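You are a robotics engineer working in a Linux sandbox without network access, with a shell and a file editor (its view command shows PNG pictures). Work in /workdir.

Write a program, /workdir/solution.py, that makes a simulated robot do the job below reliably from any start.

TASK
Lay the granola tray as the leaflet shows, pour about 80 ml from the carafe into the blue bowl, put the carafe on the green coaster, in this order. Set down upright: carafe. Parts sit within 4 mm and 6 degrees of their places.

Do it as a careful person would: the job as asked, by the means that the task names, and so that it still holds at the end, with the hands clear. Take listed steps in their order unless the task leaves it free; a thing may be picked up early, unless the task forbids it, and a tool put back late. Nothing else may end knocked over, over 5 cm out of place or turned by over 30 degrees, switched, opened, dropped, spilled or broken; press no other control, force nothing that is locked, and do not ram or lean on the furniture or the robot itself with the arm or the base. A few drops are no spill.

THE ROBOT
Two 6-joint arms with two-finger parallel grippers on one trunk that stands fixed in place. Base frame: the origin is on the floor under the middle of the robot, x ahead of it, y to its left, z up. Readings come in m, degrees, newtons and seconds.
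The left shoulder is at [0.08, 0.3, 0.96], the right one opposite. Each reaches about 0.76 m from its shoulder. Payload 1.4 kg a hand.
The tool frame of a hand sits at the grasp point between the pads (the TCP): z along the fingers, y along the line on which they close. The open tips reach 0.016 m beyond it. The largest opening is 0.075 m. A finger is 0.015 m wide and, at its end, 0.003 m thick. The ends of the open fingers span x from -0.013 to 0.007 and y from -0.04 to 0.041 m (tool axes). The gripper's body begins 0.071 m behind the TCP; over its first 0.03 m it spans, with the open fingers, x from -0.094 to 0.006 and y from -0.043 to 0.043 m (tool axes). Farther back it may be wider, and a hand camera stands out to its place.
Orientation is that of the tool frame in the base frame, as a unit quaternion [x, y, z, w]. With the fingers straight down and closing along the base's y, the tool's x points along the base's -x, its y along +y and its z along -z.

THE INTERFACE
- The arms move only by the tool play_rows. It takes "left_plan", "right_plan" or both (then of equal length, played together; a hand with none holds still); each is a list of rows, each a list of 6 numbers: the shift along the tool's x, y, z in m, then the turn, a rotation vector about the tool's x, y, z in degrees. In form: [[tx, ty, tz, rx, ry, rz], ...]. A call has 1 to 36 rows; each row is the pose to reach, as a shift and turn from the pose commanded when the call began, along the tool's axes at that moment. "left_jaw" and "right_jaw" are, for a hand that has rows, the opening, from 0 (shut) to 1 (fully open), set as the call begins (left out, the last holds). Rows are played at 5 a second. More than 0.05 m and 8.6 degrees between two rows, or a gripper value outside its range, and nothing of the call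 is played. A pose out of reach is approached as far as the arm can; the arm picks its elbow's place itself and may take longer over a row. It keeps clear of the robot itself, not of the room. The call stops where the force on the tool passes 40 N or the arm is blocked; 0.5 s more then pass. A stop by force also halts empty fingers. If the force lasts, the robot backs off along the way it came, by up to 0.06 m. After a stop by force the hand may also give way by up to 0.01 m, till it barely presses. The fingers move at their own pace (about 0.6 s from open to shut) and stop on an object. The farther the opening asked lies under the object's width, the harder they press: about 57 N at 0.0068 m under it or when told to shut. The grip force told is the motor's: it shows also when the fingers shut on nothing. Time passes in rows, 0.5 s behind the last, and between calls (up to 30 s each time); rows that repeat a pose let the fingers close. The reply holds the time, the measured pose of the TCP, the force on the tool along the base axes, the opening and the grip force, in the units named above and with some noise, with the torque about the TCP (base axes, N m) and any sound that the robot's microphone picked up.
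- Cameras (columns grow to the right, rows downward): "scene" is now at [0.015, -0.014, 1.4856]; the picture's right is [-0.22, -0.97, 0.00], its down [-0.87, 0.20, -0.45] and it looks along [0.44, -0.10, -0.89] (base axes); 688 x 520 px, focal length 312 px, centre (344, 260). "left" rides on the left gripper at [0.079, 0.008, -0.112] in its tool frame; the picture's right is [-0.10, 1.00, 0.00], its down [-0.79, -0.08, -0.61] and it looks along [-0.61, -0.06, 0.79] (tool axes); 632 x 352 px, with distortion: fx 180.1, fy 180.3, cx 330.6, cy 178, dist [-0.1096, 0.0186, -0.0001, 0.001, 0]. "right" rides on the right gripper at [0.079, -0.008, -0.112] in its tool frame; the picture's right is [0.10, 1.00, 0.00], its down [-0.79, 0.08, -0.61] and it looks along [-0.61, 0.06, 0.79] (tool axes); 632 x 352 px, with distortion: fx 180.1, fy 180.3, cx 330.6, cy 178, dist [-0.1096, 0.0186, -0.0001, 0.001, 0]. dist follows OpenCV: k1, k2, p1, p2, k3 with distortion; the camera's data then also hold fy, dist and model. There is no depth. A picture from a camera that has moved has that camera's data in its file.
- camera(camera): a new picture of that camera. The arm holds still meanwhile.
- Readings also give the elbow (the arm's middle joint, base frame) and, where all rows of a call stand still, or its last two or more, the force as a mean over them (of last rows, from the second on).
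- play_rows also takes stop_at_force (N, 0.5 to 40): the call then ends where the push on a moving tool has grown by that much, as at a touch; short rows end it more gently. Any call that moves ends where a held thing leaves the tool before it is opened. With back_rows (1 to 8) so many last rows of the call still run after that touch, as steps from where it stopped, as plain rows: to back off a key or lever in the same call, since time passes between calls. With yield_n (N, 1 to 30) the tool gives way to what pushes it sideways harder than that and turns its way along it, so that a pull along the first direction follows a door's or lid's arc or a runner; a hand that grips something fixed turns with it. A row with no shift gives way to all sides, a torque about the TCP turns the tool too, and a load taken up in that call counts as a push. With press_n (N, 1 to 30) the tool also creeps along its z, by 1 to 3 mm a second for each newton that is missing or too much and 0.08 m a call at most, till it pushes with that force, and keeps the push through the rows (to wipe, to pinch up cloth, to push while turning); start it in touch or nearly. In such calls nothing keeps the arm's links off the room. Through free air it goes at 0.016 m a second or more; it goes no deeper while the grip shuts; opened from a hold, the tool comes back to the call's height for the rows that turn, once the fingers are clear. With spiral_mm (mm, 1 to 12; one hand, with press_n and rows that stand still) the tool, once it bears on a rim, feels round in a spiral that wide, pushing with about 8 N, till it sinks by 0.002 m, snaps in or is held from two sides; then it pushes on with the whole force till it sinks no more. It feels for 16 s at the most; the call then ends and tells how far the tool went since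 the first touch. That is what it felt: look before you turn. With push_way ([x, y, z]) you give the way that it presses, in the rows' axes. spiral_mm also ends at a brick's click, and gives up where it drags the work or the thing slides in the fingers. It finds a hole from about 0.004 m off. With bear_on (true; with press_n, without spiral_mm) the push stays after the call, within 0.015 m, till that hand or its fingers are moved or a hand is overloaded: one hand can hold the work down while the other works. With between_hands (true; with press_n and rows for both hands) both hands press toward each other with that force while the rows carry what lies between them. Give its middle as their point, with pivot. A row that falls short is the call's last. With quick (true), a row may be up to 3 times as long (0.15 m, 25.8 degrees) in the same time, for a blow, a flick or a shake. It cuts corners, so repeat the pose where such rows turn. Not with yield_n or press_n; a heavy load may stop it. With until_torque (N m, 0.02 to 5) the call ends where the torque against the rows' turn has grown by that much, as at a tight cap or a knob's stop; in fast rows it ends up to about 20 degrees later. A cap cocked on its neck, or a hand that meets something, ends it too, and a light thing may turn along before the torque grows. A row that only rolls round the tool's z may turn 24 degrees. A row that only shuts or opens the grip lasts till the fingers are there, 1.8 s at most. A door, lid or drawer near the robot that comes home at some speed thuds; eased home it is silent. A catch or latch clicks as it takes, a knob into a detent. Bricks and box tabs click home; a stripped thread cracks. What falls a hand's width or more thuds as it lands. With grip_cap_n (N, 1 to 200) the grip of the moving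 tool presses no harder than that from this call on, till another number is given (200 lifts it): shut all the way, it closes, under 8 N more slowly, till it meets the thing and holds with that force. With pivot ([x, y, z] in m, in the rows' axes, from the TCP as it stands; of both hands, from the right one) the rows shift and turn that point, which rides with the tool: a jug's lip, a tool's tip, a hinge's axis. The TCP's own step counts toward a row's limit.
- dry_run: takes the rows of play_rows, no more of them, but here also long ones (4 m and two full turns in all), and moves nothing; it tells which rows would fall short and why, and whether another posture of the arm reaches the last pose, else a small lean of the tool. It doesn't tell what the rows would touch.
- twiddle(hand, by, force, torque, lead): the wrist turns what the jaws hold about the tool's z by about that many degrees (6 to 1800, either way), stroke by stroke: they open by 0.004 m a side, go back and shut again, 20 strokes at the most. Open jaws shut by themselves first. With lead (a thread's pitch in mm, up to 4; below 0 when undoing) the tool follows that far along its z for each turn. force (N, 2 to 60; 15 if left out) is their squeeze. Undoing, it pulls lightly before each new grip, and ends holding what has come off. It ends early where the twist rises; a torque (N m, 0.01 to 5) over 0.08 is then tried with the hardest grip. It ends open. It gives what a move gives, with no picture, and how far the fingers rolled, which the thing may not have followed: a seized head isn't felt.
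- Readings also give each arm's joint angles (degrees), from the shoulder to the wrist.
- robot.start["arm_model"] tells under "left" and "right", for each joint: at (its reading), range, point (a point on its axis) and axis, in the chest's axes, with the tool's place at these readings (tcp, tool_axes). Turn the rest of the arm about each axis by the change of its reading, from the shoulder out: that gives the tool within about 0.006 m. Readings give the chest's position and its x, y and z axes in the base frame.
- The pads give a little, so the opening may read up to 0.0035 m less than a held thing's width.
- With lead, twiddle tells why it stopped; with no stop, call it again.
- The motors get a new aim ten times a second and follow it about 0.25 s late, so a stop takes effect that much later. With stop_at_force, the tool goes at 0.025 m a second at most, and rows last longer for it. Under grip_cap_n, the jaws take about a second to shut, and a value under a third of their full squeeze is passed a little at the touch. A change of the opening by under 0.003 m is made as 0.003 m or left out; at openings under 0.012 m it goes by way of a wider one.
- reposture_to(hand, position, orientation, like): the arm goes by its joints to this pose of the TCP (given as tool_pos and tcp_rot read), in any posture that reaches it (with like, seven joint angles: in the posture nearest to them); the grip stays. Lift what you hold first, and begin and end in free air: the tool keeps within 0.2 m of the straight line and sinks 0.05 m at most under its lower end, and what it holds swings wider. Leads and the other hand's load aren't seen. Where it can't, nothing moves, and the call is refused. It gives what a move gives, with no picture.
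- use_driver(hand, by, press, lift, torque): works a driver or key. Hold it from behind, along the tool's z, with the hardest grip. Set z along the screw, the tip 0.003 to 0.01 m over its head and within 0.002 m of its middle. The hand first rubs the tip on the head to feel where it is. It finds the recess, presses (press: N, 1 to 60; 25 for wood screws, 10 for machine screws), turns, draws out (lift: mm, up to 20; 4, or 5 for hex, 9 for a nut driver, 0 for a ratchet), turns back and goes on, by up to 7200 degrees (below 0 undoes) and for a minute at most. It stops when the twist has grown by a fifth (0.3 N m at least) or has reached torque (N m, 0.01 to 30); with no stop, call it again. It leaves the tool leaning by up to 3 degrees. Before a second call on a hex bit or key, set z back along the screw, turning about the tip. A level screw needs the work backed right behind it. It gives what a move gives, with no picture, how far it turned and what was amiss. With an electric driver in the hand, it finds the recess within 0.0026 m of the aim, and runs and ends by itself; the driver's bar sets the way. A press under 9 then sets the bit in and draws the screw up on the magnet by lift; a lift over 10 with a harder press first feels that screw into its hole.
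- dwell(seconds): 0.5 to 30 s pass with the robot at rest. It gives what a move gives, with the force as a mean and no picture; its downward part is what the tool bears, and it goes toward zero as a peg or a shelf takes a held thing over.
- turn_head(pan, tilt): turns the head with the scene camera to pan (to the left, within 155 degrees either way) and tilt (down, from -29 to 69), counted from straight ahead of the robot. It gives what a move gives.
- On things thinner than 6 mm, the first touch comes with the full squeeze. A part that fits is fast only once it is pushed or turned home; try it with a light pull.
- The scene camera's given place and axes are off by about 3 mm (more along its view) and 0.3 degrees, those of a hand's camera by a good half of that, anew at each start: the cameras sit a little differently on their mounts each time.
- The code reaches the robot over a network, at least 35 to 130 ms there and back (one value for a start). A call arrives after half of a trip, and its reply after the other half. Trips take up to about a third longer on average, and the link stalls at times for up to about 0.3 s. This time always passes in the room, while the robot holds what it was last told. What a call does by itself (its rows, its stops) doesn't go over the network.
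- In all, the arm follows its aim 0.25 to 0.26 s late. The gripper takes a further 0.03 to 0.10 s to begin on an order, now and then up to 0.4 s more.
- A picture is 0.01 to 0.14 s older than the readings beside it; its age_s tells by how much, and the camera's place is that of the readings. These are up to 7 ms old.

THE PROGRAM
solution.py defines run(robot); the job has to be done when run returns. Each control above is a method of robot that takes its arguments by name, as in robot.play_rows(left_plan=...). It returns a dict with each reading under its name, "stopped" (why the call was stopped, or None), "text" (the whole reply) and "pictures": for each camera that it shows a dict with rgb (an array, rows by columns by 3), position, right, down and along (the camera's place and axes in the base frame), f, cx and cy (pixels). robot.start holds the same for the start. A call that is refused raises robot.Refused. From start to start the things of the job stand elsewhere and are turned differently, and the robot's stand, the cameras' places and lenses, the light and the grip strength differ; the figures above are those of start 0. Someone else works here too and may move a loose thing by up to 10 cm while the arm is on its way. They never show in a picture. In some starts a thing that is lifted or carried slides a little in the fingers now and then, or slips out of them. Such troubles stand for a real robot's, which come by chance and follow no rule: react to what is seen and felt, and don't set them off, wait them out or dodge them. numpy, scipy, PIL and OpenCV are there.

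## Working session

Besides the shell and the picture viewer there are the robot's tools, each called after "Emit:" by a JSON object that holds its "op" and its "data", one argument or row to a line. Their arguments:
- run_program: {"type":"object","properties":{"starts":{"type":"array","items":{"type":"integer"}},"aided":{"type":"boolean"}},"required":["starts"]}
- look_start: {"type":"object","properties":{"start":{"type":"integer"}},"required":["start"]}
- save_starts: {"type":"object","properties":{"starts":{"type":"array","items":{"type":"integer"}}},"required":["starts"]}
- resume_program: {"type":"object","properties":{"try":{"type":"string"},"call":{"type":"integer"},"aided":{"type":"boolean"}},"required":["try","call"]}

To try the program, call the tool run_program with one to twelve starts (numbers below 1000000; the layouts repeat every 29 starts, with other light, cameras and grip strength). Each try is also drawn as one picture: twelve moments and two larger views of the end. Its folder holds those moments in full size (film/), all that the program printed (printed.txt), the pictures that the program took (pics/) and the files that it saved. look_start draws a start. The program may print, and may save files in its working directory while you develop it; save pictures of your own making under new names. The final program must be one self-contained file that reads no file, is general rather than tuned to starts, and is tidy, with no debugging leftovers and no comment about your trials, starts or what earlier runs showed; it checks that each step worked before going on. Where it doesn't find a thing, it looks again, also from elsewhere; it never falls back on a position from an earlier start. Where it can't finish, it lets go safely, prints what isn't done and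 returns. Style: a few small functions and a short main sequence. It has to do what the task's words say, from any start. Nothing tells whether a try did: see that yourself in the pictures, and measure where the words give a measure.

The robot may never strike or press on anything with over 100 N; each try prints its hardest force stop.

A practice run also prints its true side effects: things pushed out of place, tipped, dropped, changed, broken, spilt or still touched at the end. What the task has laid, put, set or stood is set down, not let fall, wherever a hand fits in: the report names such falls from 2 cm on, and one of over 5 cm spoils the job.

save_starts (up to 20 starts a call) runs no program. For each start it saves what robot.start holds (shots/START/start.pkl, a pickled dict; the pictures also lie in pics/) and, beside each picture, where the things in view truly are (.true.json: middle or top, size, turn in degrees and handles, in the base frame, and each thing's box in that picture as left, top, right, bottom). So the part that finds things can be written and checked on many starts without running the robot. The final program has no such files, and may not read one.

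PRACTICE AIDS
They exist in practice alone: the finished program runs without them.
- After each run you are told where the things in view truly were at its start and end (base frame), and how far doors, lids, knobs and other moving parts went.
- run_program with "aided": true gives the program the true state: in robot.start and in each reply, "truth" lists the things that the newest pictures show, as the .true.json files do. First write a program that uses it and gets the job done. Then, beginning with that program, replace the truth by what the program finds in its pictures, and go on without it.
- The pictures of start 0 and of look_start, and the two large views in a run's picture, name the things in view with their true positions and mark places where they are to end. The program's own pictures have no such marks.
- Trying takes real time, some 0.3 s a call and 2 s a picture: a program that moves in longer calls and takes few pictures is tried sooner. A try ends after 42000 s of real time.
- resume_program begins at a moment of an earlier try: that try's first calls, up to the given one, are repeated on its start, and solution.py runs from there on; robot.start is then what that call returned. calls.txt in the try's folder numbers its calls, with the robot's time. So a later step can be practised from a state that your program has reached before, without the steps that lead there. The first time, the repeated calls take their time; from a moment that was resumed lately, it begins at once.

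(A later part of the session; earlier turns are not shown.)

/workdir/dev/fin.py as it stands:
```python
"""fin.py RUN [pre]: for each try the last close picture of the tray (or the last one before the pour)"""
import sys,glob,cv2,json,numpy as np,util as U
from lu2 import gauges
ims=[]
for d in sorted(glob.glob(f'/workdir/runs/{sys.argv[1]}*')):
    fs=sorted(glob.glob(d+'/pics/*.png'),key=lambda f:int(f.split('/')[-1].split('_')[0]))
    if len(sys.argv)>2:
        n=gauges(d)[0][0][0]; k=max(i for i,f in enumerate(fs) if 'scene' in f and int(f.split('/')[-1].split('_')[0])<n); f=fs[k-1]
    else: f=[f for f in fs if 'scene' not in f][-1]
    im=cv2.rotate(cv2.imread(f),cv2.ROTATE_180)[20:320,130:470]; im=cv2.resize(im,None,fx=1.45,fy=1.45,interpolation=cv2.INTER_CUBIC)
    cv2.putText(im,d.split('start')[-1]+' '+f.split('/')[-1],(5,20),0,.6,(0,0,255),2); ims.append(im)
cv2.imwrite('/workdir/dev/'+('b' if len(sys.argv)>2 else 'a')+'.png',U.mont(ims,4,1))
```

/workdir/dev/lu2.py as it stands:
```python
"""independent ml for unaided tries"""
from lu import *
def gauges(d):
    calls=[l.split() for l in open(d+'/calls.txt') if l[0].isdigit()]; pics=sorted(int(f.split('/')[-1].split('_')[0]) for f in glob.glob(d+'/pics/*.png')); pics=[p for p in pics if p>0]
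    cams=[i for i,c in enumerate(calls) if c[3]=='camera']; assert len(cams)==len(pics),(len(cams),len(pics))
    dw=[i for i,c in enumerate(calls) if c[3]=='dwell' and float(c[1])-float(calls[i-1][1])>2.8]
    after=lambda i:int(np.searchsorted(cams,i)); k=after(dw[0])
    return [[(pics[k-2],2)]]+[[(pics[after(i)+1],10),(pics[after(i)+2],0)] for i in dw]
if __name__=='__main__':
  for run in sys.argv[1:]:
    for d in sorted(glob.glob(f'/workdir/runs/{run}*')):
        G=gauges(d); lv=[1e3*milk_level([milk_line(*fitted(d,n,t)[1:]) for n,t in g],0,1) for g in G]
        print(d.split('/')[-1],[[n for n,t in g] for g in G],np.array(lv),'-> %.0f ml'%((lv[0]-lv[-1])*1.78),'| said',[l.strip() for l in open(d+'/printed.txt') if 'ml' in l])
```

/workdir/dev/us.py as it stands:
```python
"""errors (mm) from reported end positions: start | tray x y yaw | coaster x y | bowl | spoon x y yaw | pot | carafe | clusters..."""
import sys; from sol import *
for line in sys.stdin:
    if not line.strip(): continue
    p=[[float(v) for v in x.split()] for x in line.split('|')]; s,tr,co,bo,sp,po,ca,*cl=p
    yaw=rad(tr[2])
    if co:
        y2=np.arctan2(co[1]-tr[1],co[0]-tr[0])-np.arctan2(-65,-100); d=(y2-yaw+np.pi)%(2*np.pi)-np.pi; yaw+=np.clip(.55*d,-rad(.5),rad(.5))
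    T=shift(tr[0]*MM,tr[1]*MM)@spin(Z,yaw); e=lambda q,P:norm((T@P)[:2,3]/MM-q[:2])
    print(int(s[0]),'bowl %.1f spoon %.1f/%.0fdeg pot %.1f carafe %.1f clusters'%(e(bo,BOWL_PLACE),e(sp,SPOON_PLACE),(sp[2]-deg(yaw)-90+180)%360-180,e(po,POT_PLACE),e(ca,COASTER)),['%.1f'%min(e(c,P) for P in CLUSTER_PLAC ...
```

View /workdir/dev/c.png

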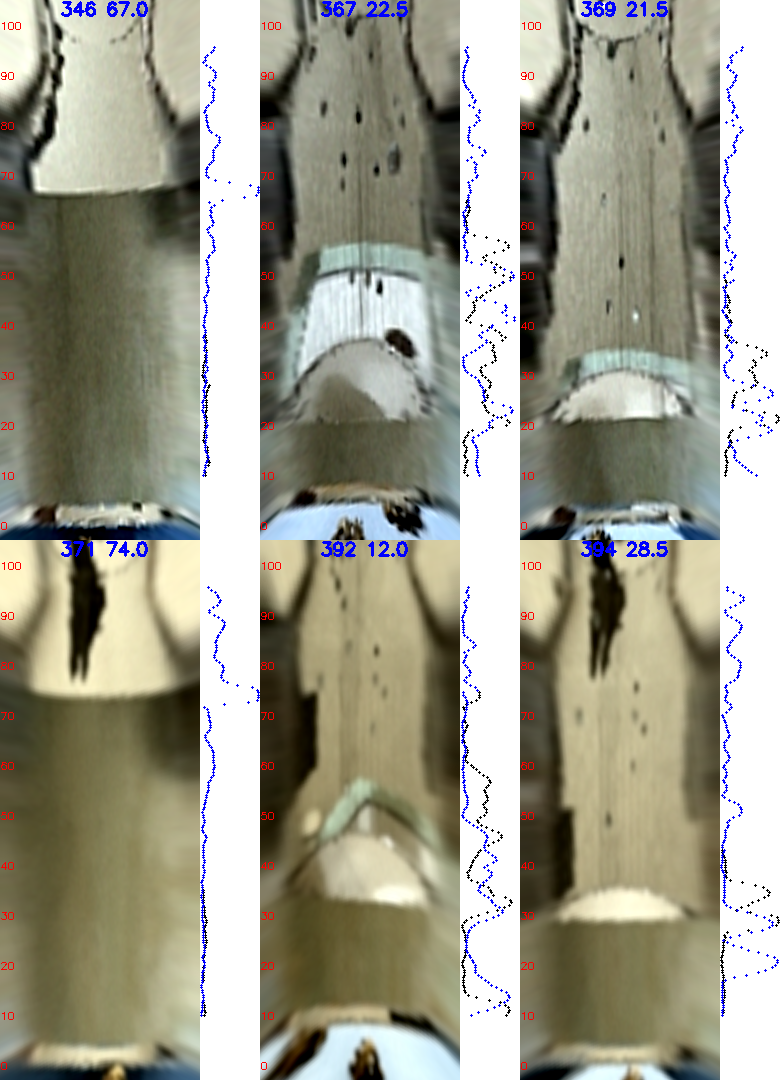

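Emit:
{"op": "run_program", "data": {
  "starts": [171,172,173,174,175,176,177,178,179,180]
}}

```text
start 171: the program ran to its end; ended at 680 s after 376 calls; force stops 0; side effects: none; picture: runs/058_start171/film.png
truly, at the start (base frame, m): blue bowl middle [0.509, 0.345, 0.768], turned -81.0 degrees; breakfast spoon middle [0.496, -0.361, 0.754], turned 81.0 degrees; syrup pot middle [0.371, -0.412, 0.766], turned -9.0 degrees; large granola cluster middle [0.359, 0.438, 0.755], turned -81.0 degrees; large granola cluster middle [0.35, 0.366, 0.755], turned -31.0 degrees; large granola cluster middle [0.38, 0.301, 0.755], turned 19.0 degrees; bamboo granola tray middle [0.433, 0.027, 0.75], turned -73.0 degrees; carafe middle [0.379, -0.267, 0.8], turned -9.0 degrees; green coaster top [0.342, 0.104, 0.752], turned 107.0 degrees; breakfast fittings tray middle [0.422, -0.349, 0.745], turned -9.0 degrees; breakfast parts tray middle [0.443, 0.381, 0.745], turned -81.0 degrees; breakfast leaflet middle [0.733, -0.011, 0.873], turned -83.0 degrees
truly, at the end (base frame, m): blue bowl middle [0.444, 0.038, 0.772], turned -112.0 degrees; breakfast spoon middle [0.465, -0.076, 0.758], turned 17.0 degrees; syrup pot middle [0.466, 0.151, 0.77], turned 116.0 degrees; large granola cluster middle [0.439, 0.019, 0.763], turned 90.0 degrees; large granola cluster middle [0.429, 0.049, 0.763], turned -168.0 degrees; large granola cluster middle [0.461, 0.044, 0.763], turned -38.0 degrees; bamboo granola tray middle [0.433, 0.027, 0.75], turned -73.0 degrees; carafe middle [0.343, 0.105, 0.808], turned -36.0 degrees; breakfast fittings tray middle [0.422, -0.349, 0.745], turned -9.0 degrees; breakfast parts tray middle [0.444, 0.381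, 0.745], turned -81.0 degrees
83 ml poured

start 172: the program ran to its end; ended at 844 s after 482 calls; force stops 0; side effects: none; picture: runs/058_start172/film.png
truly, at the start (base frame, m): blue bowl middle [0.507, 0.373, 0.768], turned -80.0 degrees; breakfast spoon middle [0.481, -0.273, 0.754], turned 100.0 degrees; syrup pot middle [0.38, -0.361, 0.766], turned 10.0 degrees; large granola cluster middle [0.355, 0.463, 0.755], turned -80.0 degrees; large granola cluster middle [0.347, 0.391, 0.755], turned -30.0 degrees; large granola cluster middle [0.379, 0.326, 0.755], turned 20.0 degrees; bamboo granola tray middle [0.412, 0.063, 0.75], turned -85.0 degrees; carafe middle [0.34, -0.221, 0.8], turned 10.0 degrees; green coaster top [0.339, 0.157, 0.752], turned 95.0 degrees; breakfast fittings tray middle [0.408, -0.286, 0.745], turned 10.0 degrees; breakfast parts tray middle [0.441, 0.407, 0.745], turned -80.0 degrees; granola bar middle [0.61, -0.67, 0.748], turned -87.0 degrees
truly, at the end (base frame, m): blue bowl middle [0.426, 0.071, 0.772], turned -130.0 degrees; breakfast spoon middle [0.423, -0.044, 0.758], turned 5.0 degrees; syrup pot middle [0.47, 0.176, 0.77], turned 51.0 degrees; large granola cluster middle [0.415, 0.052, 0.763], turned 75.0 degrees; large granola cluster middle [0.443, 0.07, 0.763], turned -114.0 degrees; large granola cluster middle [0.413, 0.086, 0.763], turned -98.0 degrees; bamboo granola tray middle [0.412, 0.063, 0.75], turned -85.0 degrees; carafe middle [0.338, 0.157, 0.808], turned 13.0 degrees; breakfast parts tray middle [0.441, 0.408, 0.745], turned -81.0 degrees
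79 ml poured

start 173: the program ran to its end; ended at 862 s after 507 calls; force stops 0; side effects: none; picture: runs/058_start173/film.png
truly, at the start (base frame, m): blue bowl middle [0.603, 0.208, 0.768], turned -85.0 degrees; breakfast spoon middle [0.447, -0.478, 0.754], turned -86.0 degrees; syrup pot middle [0.557, -0.4, 0.766], turned -176.0 degrees; large granola cluster middle [0.459, 0.312, 0.755], turned -85.0 degrees; large granola cluster middle [0.445, 0.24, 0.755], turned -35.0 degrees; large granola cluster middle [0.471, 0.173, 0.755], turned 15.0 degrees; bamboo granola tray middle [0.518, -0.097, 0.75], turned -70.0 degrees; carafe middle [0.583, -0.543, 0.8], turned -176.0 degrees; green coaster top [0.423, -0.025, 0.752], turned 110.0 degrees; breakfast parts tray middle [0.539, 0.248, 0.745], turned -85.0 degrees; breakfast fittings tray middle [0.522, -0.473, 0.745], turned -176.0 degrees
truly, at the end (base frame, m): blue bowl middle [0.529, -0.085, 0.772], turned -103.0 degrees; breakfast spoon middle [0.556, -0.197, 0.758], turned 20.0 degrees; syrup pot middle [0.546, 0.03, 0.77], turned -75.0 degrees; large granola cluster middle [0.545, -0.079, 0.763], turned 134.0 degrees; large granola cluster middle [0.524, -0.106, 0.763], turned -13.0 degrees; large granola cluster middle [0.511, -0.075, 0.763], turned -90.0 degrees; bamboo granola tray middle [0.519, -0.096, 0.75], turned -70.0 degrees; carafe middle [0.423, -0.023, 0.808], turned -47.0 degrees; green coaster top [0.424, -0.024, 0.752], turned 110.0 degrees
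80 ml poured

start 174: the program ran to its end; ended at 759 s after 433 calls; force stops 0; side effects: none; picture: runs/058_start174/film.png
truly, at the start (base frame, m): blue bowl middle [0.607, 0.191, 0.768], turned -94.0 degrees; breakfast spoon middle [0.5, -0.549, 0.754], turned -19.0 degrees; syrup pot middle [0.472, -0.417, 0.766], turned -109.0 degrees; large granola cluster middle [0.48, 0.314, 0.755], turned -94.0 degrees; large granola cluster middle [0.456, 0.246, 0.755], turned -44.0 degrees; large granola cluster middle [0.471, 0.175, 0.755], turned 6.0 degrees; bamboo granola tray middle [0.506, -0.115, 0.75], turned -104.0 degrees; carafe middle [0.614, -0.451, 0.8], turned -109.0 degrees; green coaster top [0.467, -0.002, 0.752], turned 76.0 degrees; breakfast parts tray middle [0.55, 0.24, 0.745], turned -94.0 degrees; breakfast fittings tray middle [0.525, -0.478, 0.745], turned -109.0 degrees
truly, at the end (base frame, m): blue bowl middle [0.519, -0.11, 0.772], turned -113.0 degrees; breakfast spoon middle [0.481, -0.22, 0.758], turned -14.0 degrees; syrup pot middle [0.598, -0.026, 0.77], turned -25.0 degrees; large granola cluster middle [0.506, -0.125, 0.763], turned -99.0 degrees; large granola cluster middle [0.536, -0.117, 0.763], turned -56.0 degrees; bamboo granola tray middle [0.506, -0.115, 0.75], turned -104.0 degrees; carafe middle [0.466, -0.001, 0.808], turned -4.0 degrees; green coaster top [0.467, -0.002, 0.752], turned 76.0 degrees
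80 ml poured

start 175: the program ran to its end; ended at 807 s after 435 calls; force stops 0; side effects: none; picture: runs/058_start175/film.png
truly, at the start (base frame, m): blue bowl middle [0.458, 0.287, 0.768], turned -79.0 degrees; breakfast spoon middle [0.332, -0.368, 0.754], turned -171.0 degrees; syrup pot middle [0.419, -0.47, 0.766], turned 99.0 degrees; large granola cluster middle [0.304, 0.375, 0.755], turned -79.0 degrees; large granola cluster middle [0.298, 0.302, 0.755], turned -29.0 degrees; large granola cluster middle [0.331, 0.238, 0.755], turned 21.0 degrees; bamboo granola tray middle [0.346, -0.048, 0.75], turned -91.0 degrees; carafe middle [0.278, -0.508, 0.8], turned 99.0 degrees; green coaster top [0.282, 0.053, 0.752], turned 89.0 degrees; breakfast parts tray middle [0.391, 0.32, 0.745], turned -79.0 degrees; breakfast fittings tray middle [0.344, -0.442, 0.745], turned 99.0 degrees; breakfast leaflet middle [0.684, -0.045, 0.873], turned -92.0 degrees
truly, at the end (base frame, m): blue bowl middle [0.36, -0.043, 0.772], turned -111.0 degrees; breakfast spoon middle [0.345, -0.156, 0.758], turned -1.0 degrees; syrup pot middle [0.416, 0.059, 0.77], turned -121.0 degrees; large granola cluster middle [0.348, -0.024, 0.763], turned 136.0 degrees; large granola cluster middle [0.379, -0.04, 0.763], turned 52.0 degrees; large granola cluster middle [0.349, -0.059, 0.763], turned -3.0 degrees; bamboo granola tray middle [0.346, -0.047, 0.75], turned -91.0 degrees; carafe middle [0.283, 0.054, 0.808], turned -71.0 degrees; breakfast fittings tray middle [0.344, -0.442, 0.745], turned 99.0 degrees; breakfast parts tray middle [0.391, 0.32, 0.745], turned -79.0 degrees
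83 ml poured

start 176: the program ran to its end; ended at 760 s after 424 calls; force stops 0; side effects: none; picture: runs/058_start176/film.png
truly, at the start (base frame, m): blue bowl middle [0.553, 0.187, 0.768], turned -84.0 degrees; breakfast spoon middle [0.429, -0.445, 0.754], turned -105.0 degrees; syrup pot middle [0.558, -0.407, 0.766], turned 165.0 degrees; large granola cluster middle [0.407, 0.287, 0.755], turned -84.0 degrees; large granola cluster middle [0.395, 0.216, 0.755], turned -34.0 degrees; large granola cluster middle [0.422, 0.149, 0.755], turned 16.0 degrees; bamboo granola tray middle [0.482, -0.097, 0.75], turned -92.0 degrees; carafe middle [0.535, -0.551, 0.8], turned 165.0 degrees; green coaster top [0.421, 0.005, 0.752], turned 88.0 degrees; breakfast parts tray middle [0.489, 0.226, 0.745], turned -84.0 degrees; breakfast fittings tray middle [0.501, -0.464, 0.745], turned 165.0 degrees
truly, at the end (base frame, m): blue bowl middle [0.493, -0.09, 0.772], turned -75.0 degrees; breakfast spoon middle [0.481, -0.205, 0.758], turned -2.0 degrees; syrup pot middle [0.554, 0.009, 0.77], turned -107.0 degrees; large granola cluster middle [0.513, -0.09, 0.763], turned -25.0 degrees; large granola cluster middle [0.487, -0.073, 0.763], turned 17.0 degrees; large granola cluster middle [0.485, -0.108, 0.763], turned 56.0 degrees; bamboo granola tray middle [0.482, -0.097, 0.75], turned -92.0 degrees; carafe middle [0.421, 0.005, 0.808], turned -67.0 degrees; green coaster top [0.421, 0.005, 0.752], turned 88.0 degrees
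79 ml poured

start 177: the program ran to its end; ended at 859 s after 495 calls; force stops 0; side effects: none; picture: runs/058_start177/film.png
truly, at the start (base frame, m): blue bowl middle [0.545, 0.39, 0.768], turned -88.0 degrees; breakfast spoon middle [0.573, -0.227, 0.754], turned 177.0 degrees; syrup pot middle [0.638, -0.345, 0.766], turned 87.0 degrees; large granola cluster middle [0.407, 0.499, 0.755], turned -88.0 degrees; large granola cluster middle [0.389, 0.429, 0.755], turned -38.0 degrees; large granola cluster middle [0.412, 0.36, 0.755], turned 12.0 degrees; bamboo granola tray middle [0.517, 0.118, 0.75], turned -97.0 degrees; carafe middle [0.492, -0.353, 0.8], turned 87.0 degrees; green coaster top [0.465, 0.225, 0.752], turned 83.0 degrees; breakfast parts tray middle [0.484, 0.433, 0.745], turned -88.0 degrees; breakfast fittings tray middle [0.57, -0.302, 0.745], turned 87.0 degrees; breakfast leaflet middle [0.779, 0.095, 0.873], turned -92.0 degrees
truly, at the end (base frame, m): blue bowl middle [0.531, 0.122, 0.772], turned -119.0 degrees; breakfast spoon middle [0.506, 0.009, 0.758], turned -7.0 degrees; syrup pot middle [0.598, 0.214, 0.77], turned 164.0 degrees; large granola cluster middle [0.523, 0.138, 0.763], turned 144.0 degrees; large granola cluster middle [0.518, 0.107, 0.763], turned -56.0 degrees; large granola cluster middle [0.55, 0.118, 0.763], turned -59.0 degrees; bamboo granola tray middle [0.518, 0.116, 0.75], turned -97.0 degrees; carafe middle [0.463, 0.222, 0.808], turned 177.0 degrees; green coaster top [0.466, 0.223, 0.752], turned 83.0 degrees
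the left arm was stopped: stopped in row 16 (left hand): the held thing left the tool; the commanded pose is now the measured one; looking again
82 ml poured

start 178: the program ran to its end; ended at 834 s after 460 calls; force stops 0; side effects: none; picture: runs/058_start178/film.png
truly, at the start (base frame, m): blue bowl middle [0.566, 0.174, 0.768], turned -87.0 degrees; breakfast spoon middle [0.461, -0.534, 0.754], turned 1.0 degrees; syrup pot middle [0.388, -0.421, 0.766], turned -89.0 degrees; large granola cluster middle [0.425, 0.282, 0.755], turned -87.0 degrees; large granola cluster middle [0.409, 0.211, 0.755], turned -37.0 degrees; large granola cluster middle [0.433, 0.143, 0.755], turned 13.0 degrees; bamboo granola tray middle [0.458, -0.113, 0.75], turned -81.0 degrees; carafe middle [0.533, -0.402, 0.8], turned -89.0 degrees; green coaster top [0.378, -0.024, 0.752], turned 99.0 degrees; breakfast parts tray middle [0.504, 0.216, 0.745], turned -87.0 degrees; breakfast fittings tray middle [0.459, -0.459, 0.745], turned -89.0 degrees; breakfast leaflet middle [0.776, -0.175, 0.873], turned -94.0 degrees
truly, at the end (base frame, m): blue bowl middle [0.468, -0.103, 0.772], turned -119.0 degrees; breakfast spoon middle [0.476, -0.22, 0.758], turned 9.0 degrees; syrup pot middle [0.508, 0.004, 0.77], turned 50.0 degrees; large granola cluster middle [0.488, -0.1, 0.763], turned -36.0 degrees; large granola cluster middle [0.462, -0.124, 0.763], turned -115.0 degrees; large granola cluster middle [0.455, -0.089, 0.763], turned -158.0 degrees; bamboo granola tray middle [0.458, -0.113, 0.75], turned -81.0 degrees; carafe middle [0.377, -0.022, 0.808], turned -34.0 degrees; green coaster top [0.378, -0.024, 0.752], turned 99.0 degrees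; breakfast fittings tray middle [0.459, -0.459, 0.745], turned -89.0 degrees
the fingers missed the cluster; looking again
81 ml poured

start 179: the program ran to its end; ended at 978 s after 573 calls; force stops 0; side effects: none; picture: runs/058_start179/film.png
truly, at the start (base frame, m): blue bowl middle [0.561, 0.203, 0.768], turned -86.0 degrees; breakfast spoon middle [0.471, -0.589, 0.754], turned 3.0 degrees; syrup pot middle [0.395, -0.478, 0.766], turned -87.0 degrees; large granola cluster middle [0.419, 0.309, 0.755], turned -86.0 degrees; large granola cluster middle [0.404, 0.238, 0.755], turned -36.0 degrees; large granola cluster middle [0.428, 0.17, 0.755], turned 14.0 degrees; bamboo granola tray middle [0.535, -0.087, 0.75], turned -93.0 degrees; carafe middle [0.539, -0.455, 0.8], turned -87.0 degrees; green coaster top [0.475, 0.016, 0.752], turned 87.0 degrees; breakfast parts tray middle [0.498, 0.244, 0.745], turned -86.0 degrees; breakfast fittings tray middle [0.467, -0.514, 0.745], turned -87.0 degrees
truly, at the end (base frame, m): blue bowl middle [0.548, -0.082, 0.772], turned -85.0 degrees; breakfast spoon middle [0.53, -0.195, 0.758], turned -3.0 degrees; syrup pot middle [0.609, 0.018, 0.77], turned 41.0 degrees; large granola cluster middle [0.564, -0.081, 0.763], turned 152.0 degrees; bamboo granola tray middle [0.535, -0.087, 0.75], turned -93.0 degrees; carafe middle [0.475, 0.015, 0.808], turned 40.0 degrees; green coaster top [0.475, 0.016, 0.752], turned 87.0 degrees; breakfast fittings tray middle [0.467, -0.514, 0.745], turned -87.0 degrees
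the right arm was stopped: stopped in row 7 (right hand): the held thing left the tool; the commanded pose is now the measured one; looking again
82 ml poured

start 180: the program ran to its end; ended at 823 s after 465 calls; force stops 0; side effects: none; picture: runs/058_start180/film.png
truly, at the start (base frame, m): blue bowl middle [0.565, 0.262, 0.768], turned -87.0 degrees; breakfast spoon middle [0.511, -0.468, 0.754], turned -2.0 degrees; syrup pot middle [0.445, -0.35, 0.766], turned -92.0 degrees; large granola cluster middle [0.424, 0.369, 0.755], turned -87.0 degrees; large granola cluster middle [0.409, 0.298, 0.755], turned -37.0 degrees; large granola cluster middle [0.432, 0.23, 0.755], turned 13.0 degrees; bamboo granola tray middle [0.479, -0.061, 0.75], turned 171.0 degrees; carafe middle [0.591, -0.34, 0.8], turned -92.0 degrees; green coaster top [0.587, -0.012, 0.752], turned -9.0 degrees; breakfast parts tray middle [0.503, 0.304, 0.745], turned -87.0 degrees; breakfast fittings tray middle [0.514, -0.393, 0.745], turned -92.0 degrees
truly, at the end (base frame, m): blue bowl middle [0.481, -0.075, 0.772], turned -117.0 degrees; breakfast spoon middle [0.372, -0.045, 0.758], turned -99.0 degrees; syrup pot middle [0.574, -0.143, 0.77], turned -53.0 degrees; large granola cluster middle [0.499, -0.068, 0.763], turned 151.0 degrees; large granola cluster middle [0.468, -0.061, 0.763], turned -167.0 degrees; large granola cluster middle [0.481, -0.092, 0.763], turned -15.0 degrees; bamboo granola tray middle [0.479, -0.061, 0.75], turned 171.0 degrees; carafe middle [0.587, -0.012, 0.808], turned -142.0 degrees; green coaster top [0.587, -0.012, 0.752], turned -9.0 degrees
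the fingers missed the cluster; looking again
77 ml poured
```

```bash
cd /workdir/dev; python us.py <<'E'
171|433 27 -73|342 104|444 38|465 -76 17|466 151|343 105|439 19|429 49|461 44
172|412 63 -85|339 157|426 71|423 -44 5|470 176|338 157|415 52|443 70|413 86
173|519 -96 -70|424 -24|529 -85|556 -197 20|546 30|423 -23|545 -79|524 -106|511 -75
174|506 -115 -104|467 -2|519 -110|481 -220 -14|598 -26|466 -1|506 -125|536 -117
175|346 -47 -91||360 -43|345 -156 -1|416 59|283 54|348 -24|379 -40|349 -59
176|482 -97 -92|421 5|493 -90|481 -205 -2|554 9|421 5|513 -90|487 -73|485 -108
177|518 116 -97|466 223|531 122|506 9 -7|598 214|463 222|523 138|518 107|550 118
178|458 -113 -81|378 -24|468 -103|476 -220 9|508 4|377 -22|488 -100|462 -124|455 -89
179|535 -87 -93|475 16|548 -82|530 -195 -3|609 18|475 15|564 -81
180|479 -61 171|587 -12|481 -75|372 -45 -99|574 -143|587 -12|499 -68|468 -61|481 -92
E
python lu2.py 058; python fin.py 058; cp a.png c.png
python uc2.py 058_start174 506 -115 -104; cp a.png t1.png; python uc2.py 058_start179 535 -87 -93; python -c "
import cv2,numpy as np
cv2.imwrite('b.png',cv2.resize(np.vstack([cv2.imread('t1.png'),cv2.imread('a.png')]),None,fx=.7,fy=.7,interpolation=cv2.INTER_AREA))"; python spn.py 058
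```

```text
171 bowl 2.2 spoon 0.8/0deg pot 1.2 carafe 1.7 clusters ['2.0', '0.9', '2.2']
172 bowl 2.7 spoon 1.9/0deg pot 0.7 carafe 0.7 clusters ['0.3', '1.7', '0.8']
173 bowl 1.5 spoon 0.6/0deg pot 1.3 carafe 1.4 clusters ['1.8', '0.9', '2.6']
174 bowl 2.1 spoon 1.1/-0deg pot 0.7 carafe 1.7 clusters ['1.3', '2.1']
175 bowl 2.6 spoon 1.3/0deg pot 0.8 carafe 0.3 clusters ['0.6', '2.0', '1.4']
176 bowl 1.9 spoon 2.9/0deg pot 0.6 carafe 0.4 clusters ['2.3', '2.3', '1.2']
177 bowl 1.6 spoon 1.3/0deg pot 1.1 carafe 3.0 clusters ['0.6', '2.3', '0.1']
178 bowl 2.4 spoon 1.2/0deg pot 0.4 carafe 2.6 clusters ['2.2', '0.5', '1.8']
179 bowl 0.8 spoon 0.5/-0deg pot 0.9 carafe 1.2 clusters ['3.3']
180 bowl 2.4 spoon 0.6/-0deg pot 2.2 carafe 0.8 clusters ['2.7', '0.5', '1.5']
058_start171 [[354], [362, 364], [371, 373]] [73.  46.5 32.5] -> 72 ml | said ['83 ml poured']
058_start172 [[466], [474, 476], [483, 486]] [73.  42.  32.5] -> 72 ml | said ['79 ml poured']
058_start173 [[494], [501, 503], [511, 513]] [73.  38.5 27.5] -> 81 ml | said ['80 ml poured']
058_start174 [[418], [426, 428], [436, 438]] [75.5 39.  30.5] -> 80 ml | said ['80 ml poured']
058_start175 [[420], [427, 429], [437, 439]] [73.5 43.  11.5] -> 110 ml | said ['83 ml poured']
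058_start176 [[411], [418, 420], [428, 430]] [69.5 38.  26.5] -> 77 ml | said ['79 ml poured']
058_start177 [[473], [480, 482], [490, 492]] [70.  38.  23.5] -> 83 ml | said ['82 ml poured']
058_start178 [[443], [451, 453], [460, 463]] [77.5 47.  41. ] -> 65 ml | said ['81 ml poured']
058_start179 [[565], [573, 575], [582, 584]] [75.  48.5 29. ] -> 82 ml | said ['82 ml poured']
058_start180 [[448], [456, 458], [465, 467]] [70.5 37.5 31.5] -> 69 ml | said ['77 ml poured']
```

View /workdir/dev/c.png

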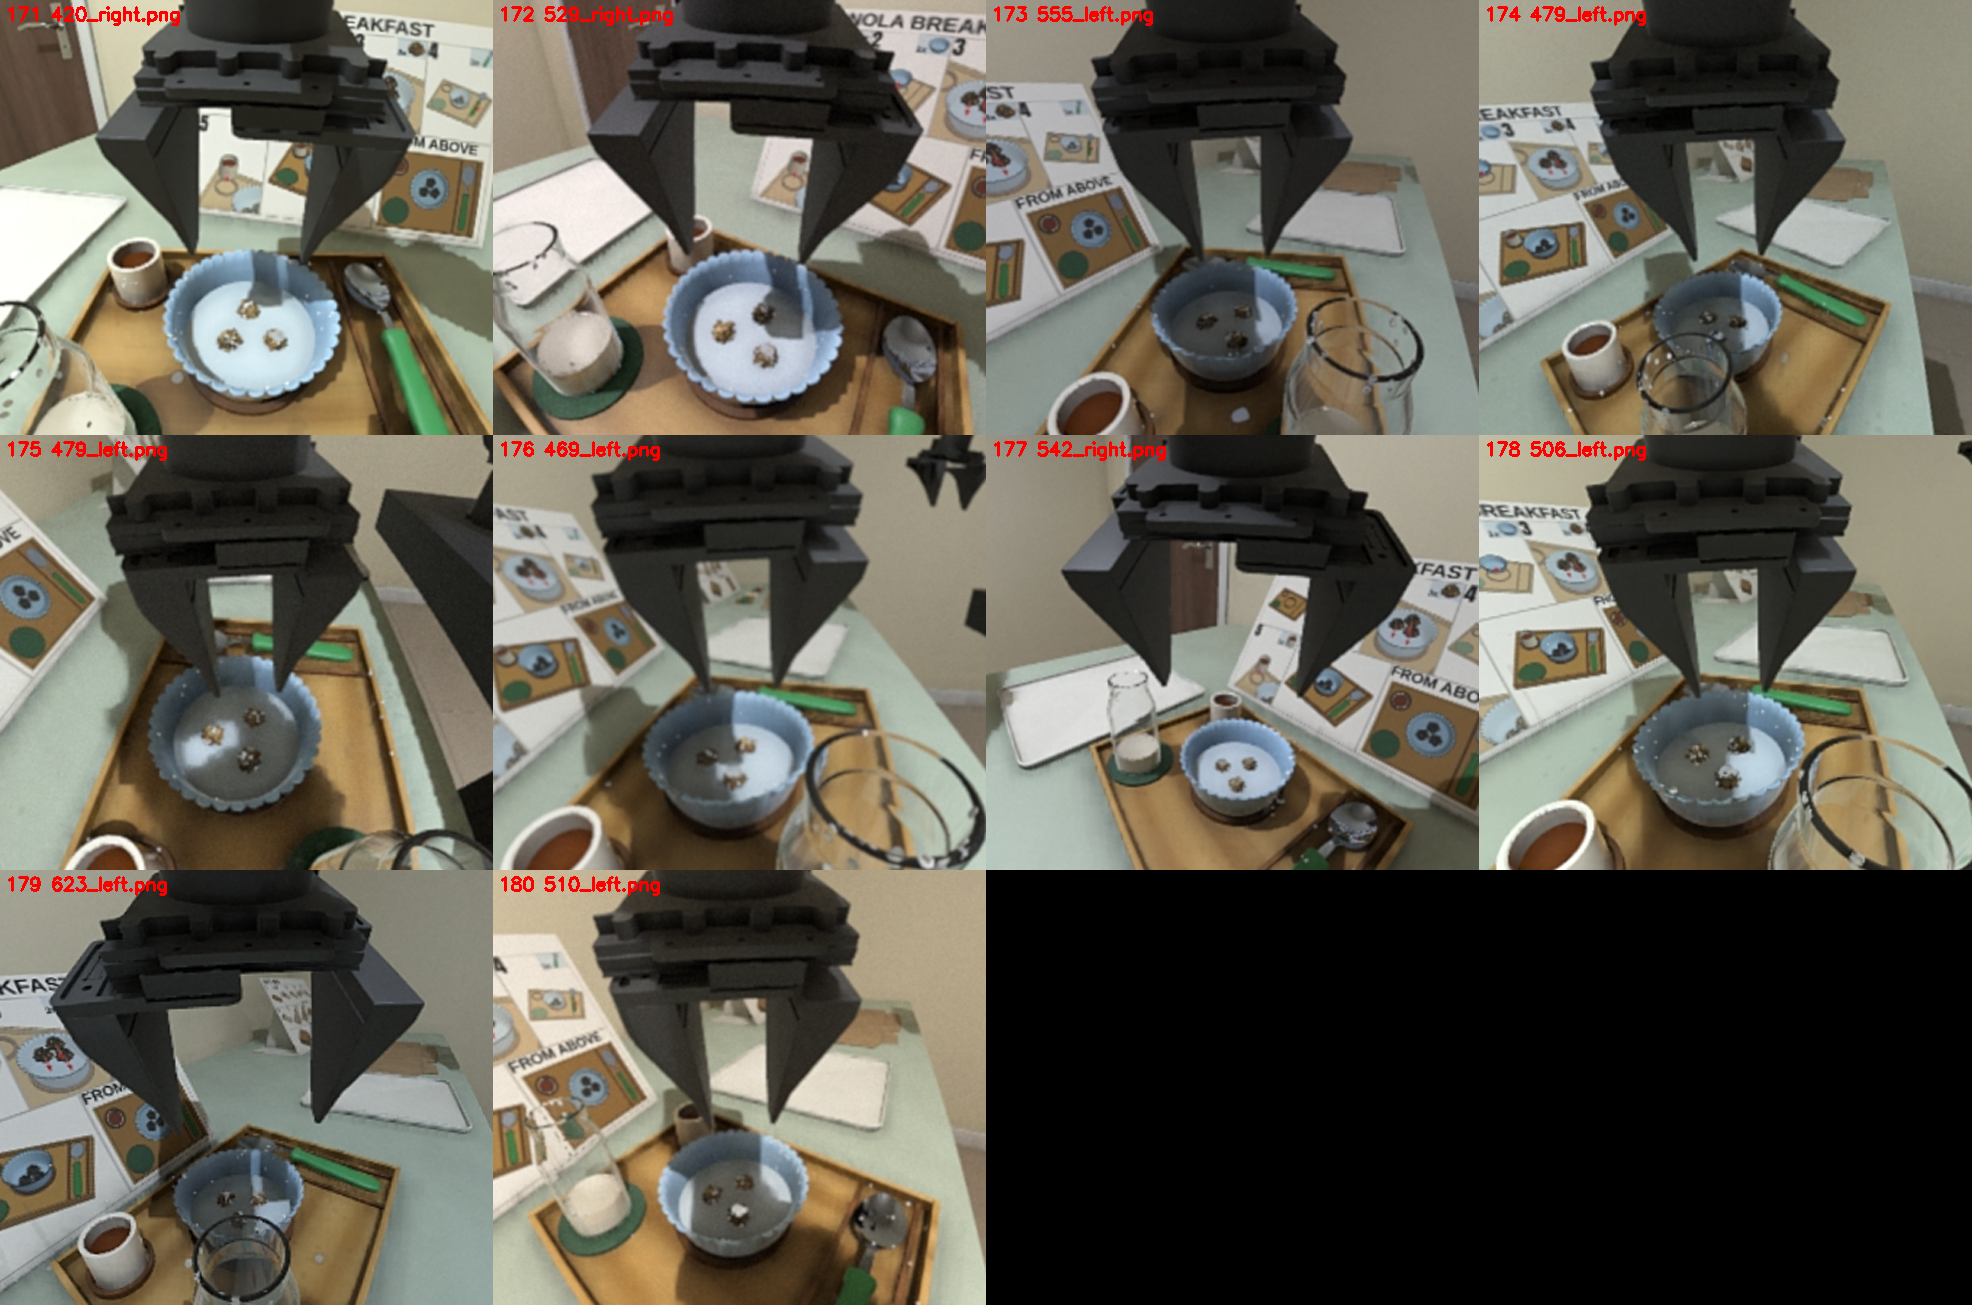

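View /workdir/dev/b.png

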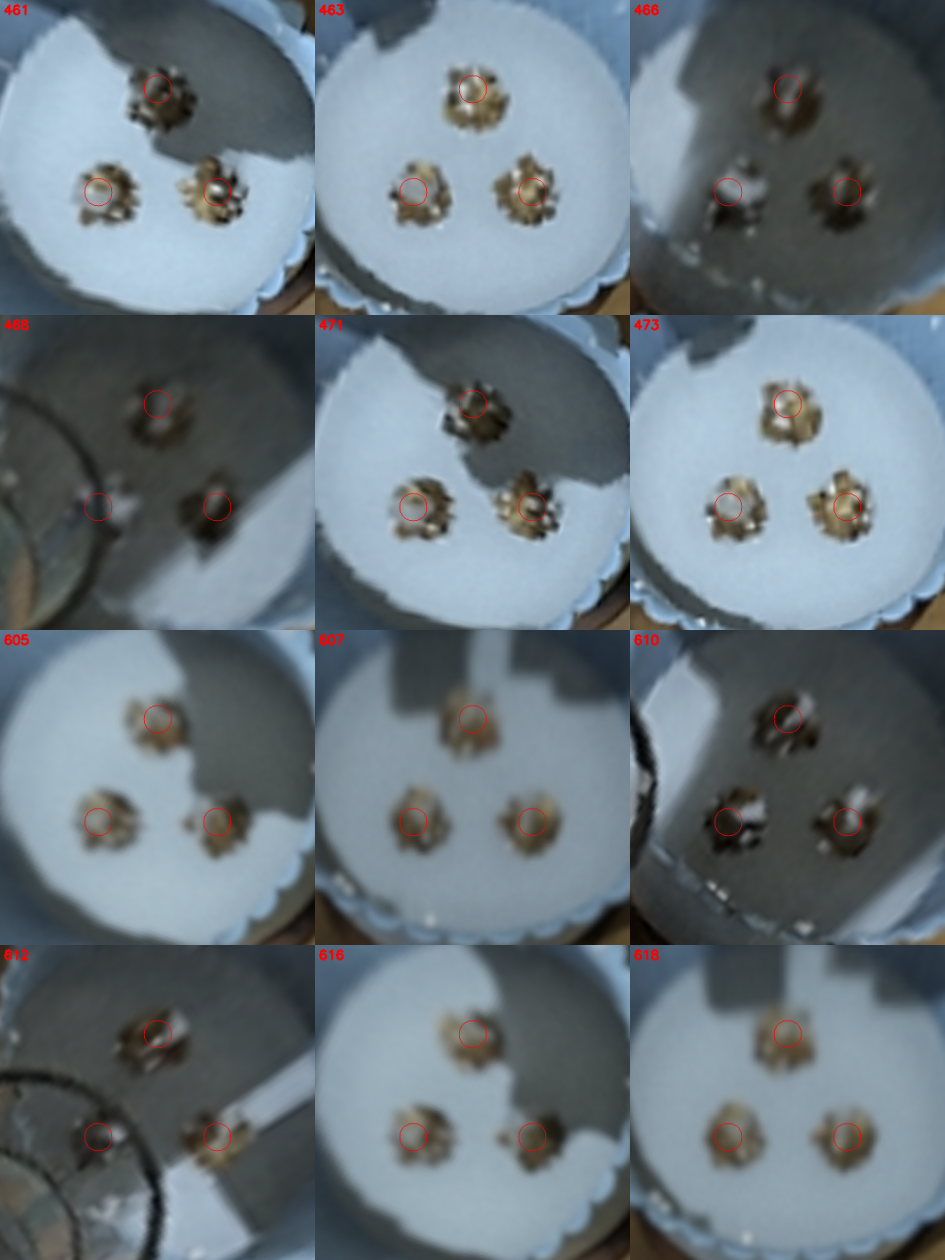

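View /workdir/dev/a.png

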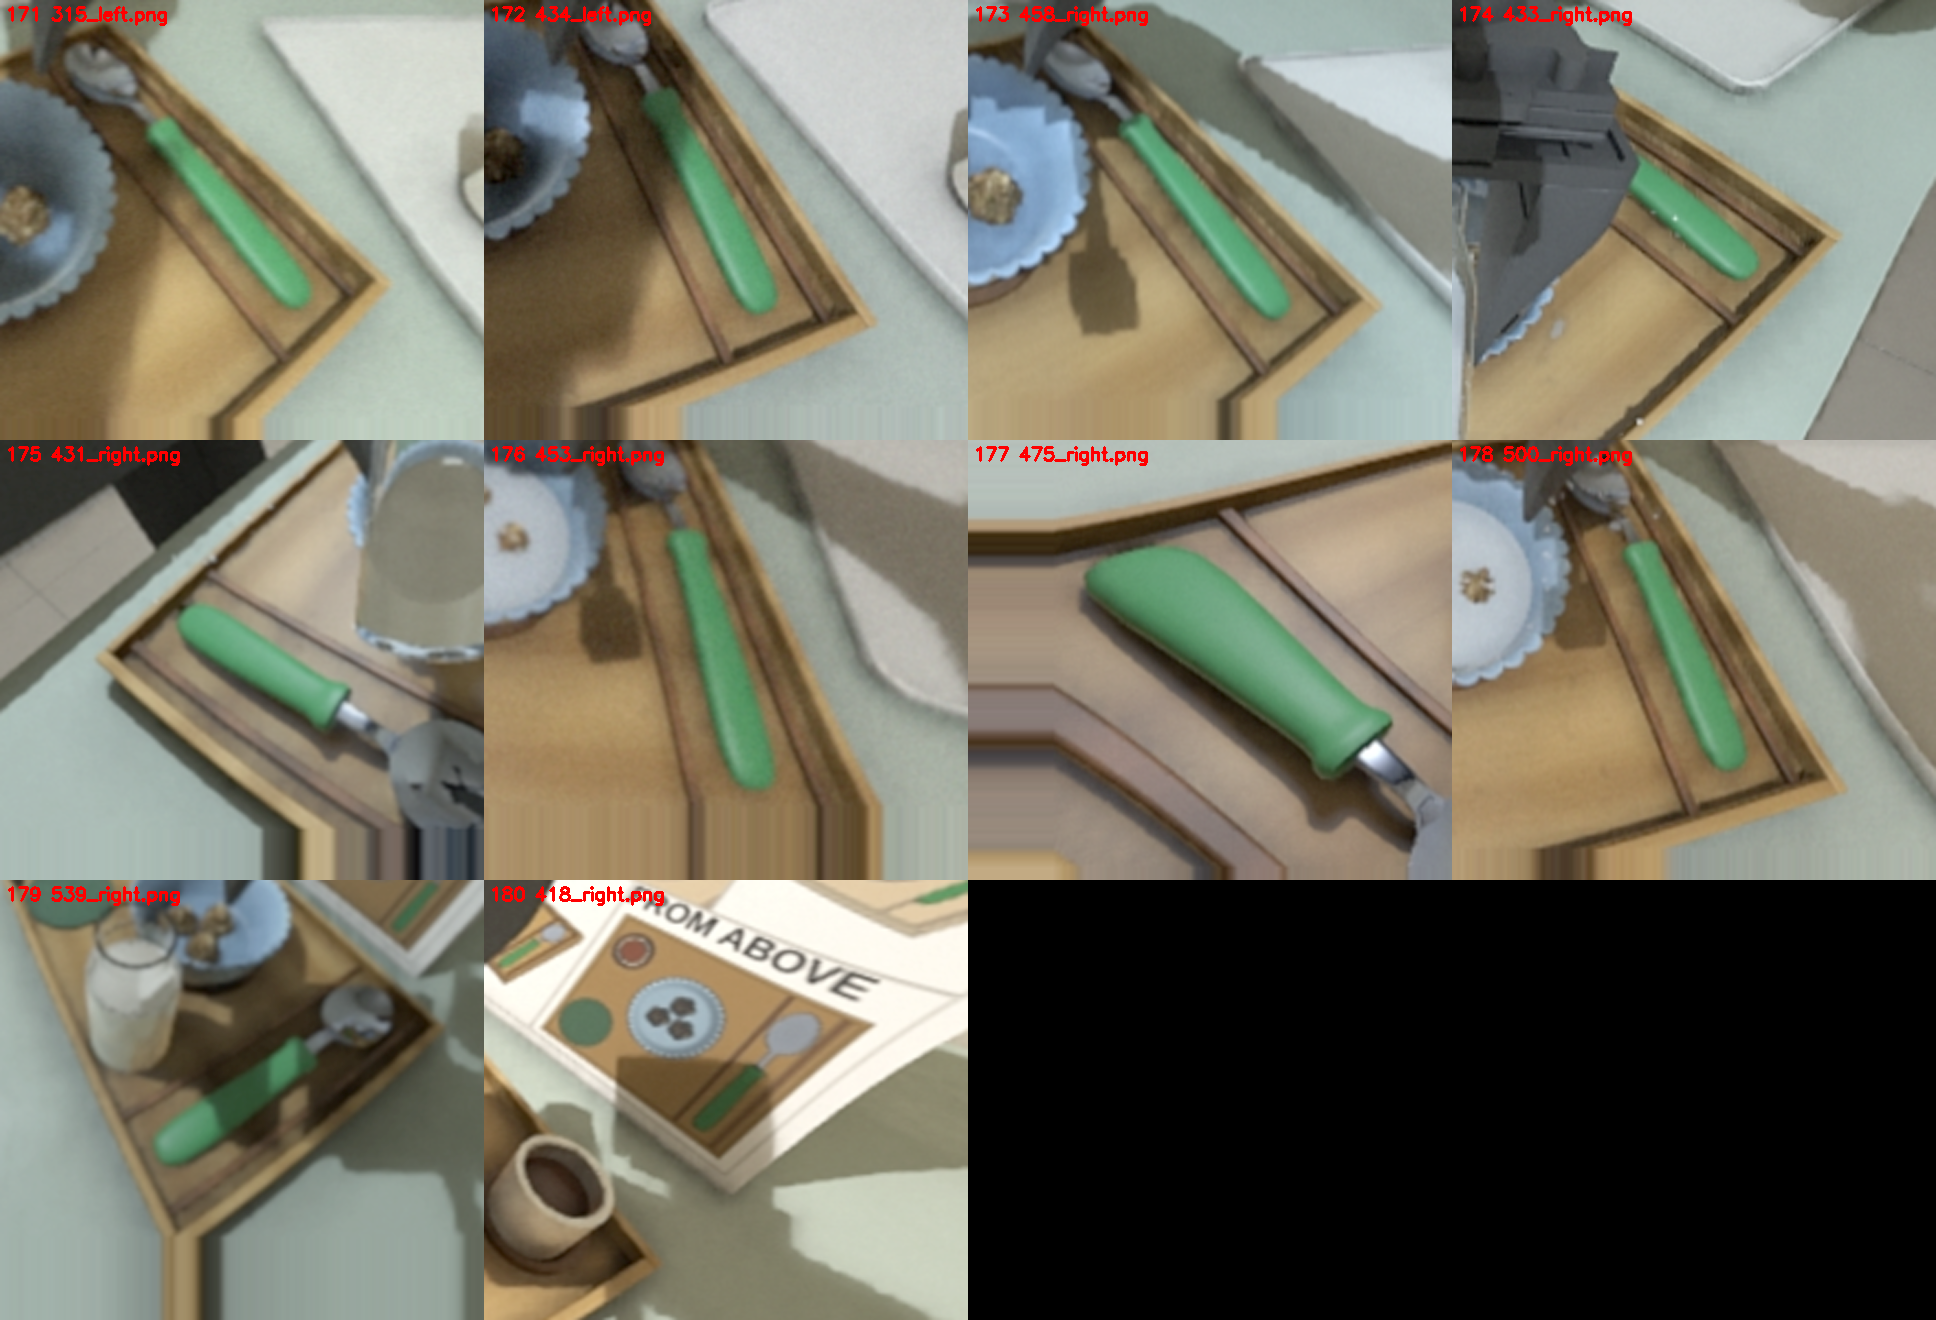

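```bash
cd /workdir/dev; nxt(){ ls ../runs/058_start$1/pics | grep png | sed 's/_.*//' | sort -n | awk -v n=$2 '$1+0>n' | head -2 | tr '\n' ' '; }
i=0; for t in "171 354 371 373" "172 466 483 486" "175 420 437 439" "178 443 460 463" "180 448 465 467"; do set -- $t; echo == $1; python lu.py 058_start$1 $2 $4 $(nxt $1 $4); cp a.png s$i.png; i=$((i+1)); done
python -c "
import cv2,numpy as np
s=[cv2.imread(f's{i}.png') for i in range(5)]; cv2.imwrite('c.png',np.vstack([np.hstack(s[0:2]),np.hstack(s[2:4]),np.hstack([s[4],s[4]*0])]))"
```

```text
== 171
354 77 72.5
373 73 32.5
376 78 29.0
378 79 36.5
== 172
466 87 72.00000000000001
486 85 32.0
488 87 33.5
490 87 33.0
== 175
420 76 73.0
439 80 25.0
441 78 32.0
443 87 27.0
== 178
443 75 77.0
463 65 52.5
466 93 33.5
468 92 33.5
== 180
448 85 70.0
467 77 32.0
471 87 30.5
473 88 27.0
```

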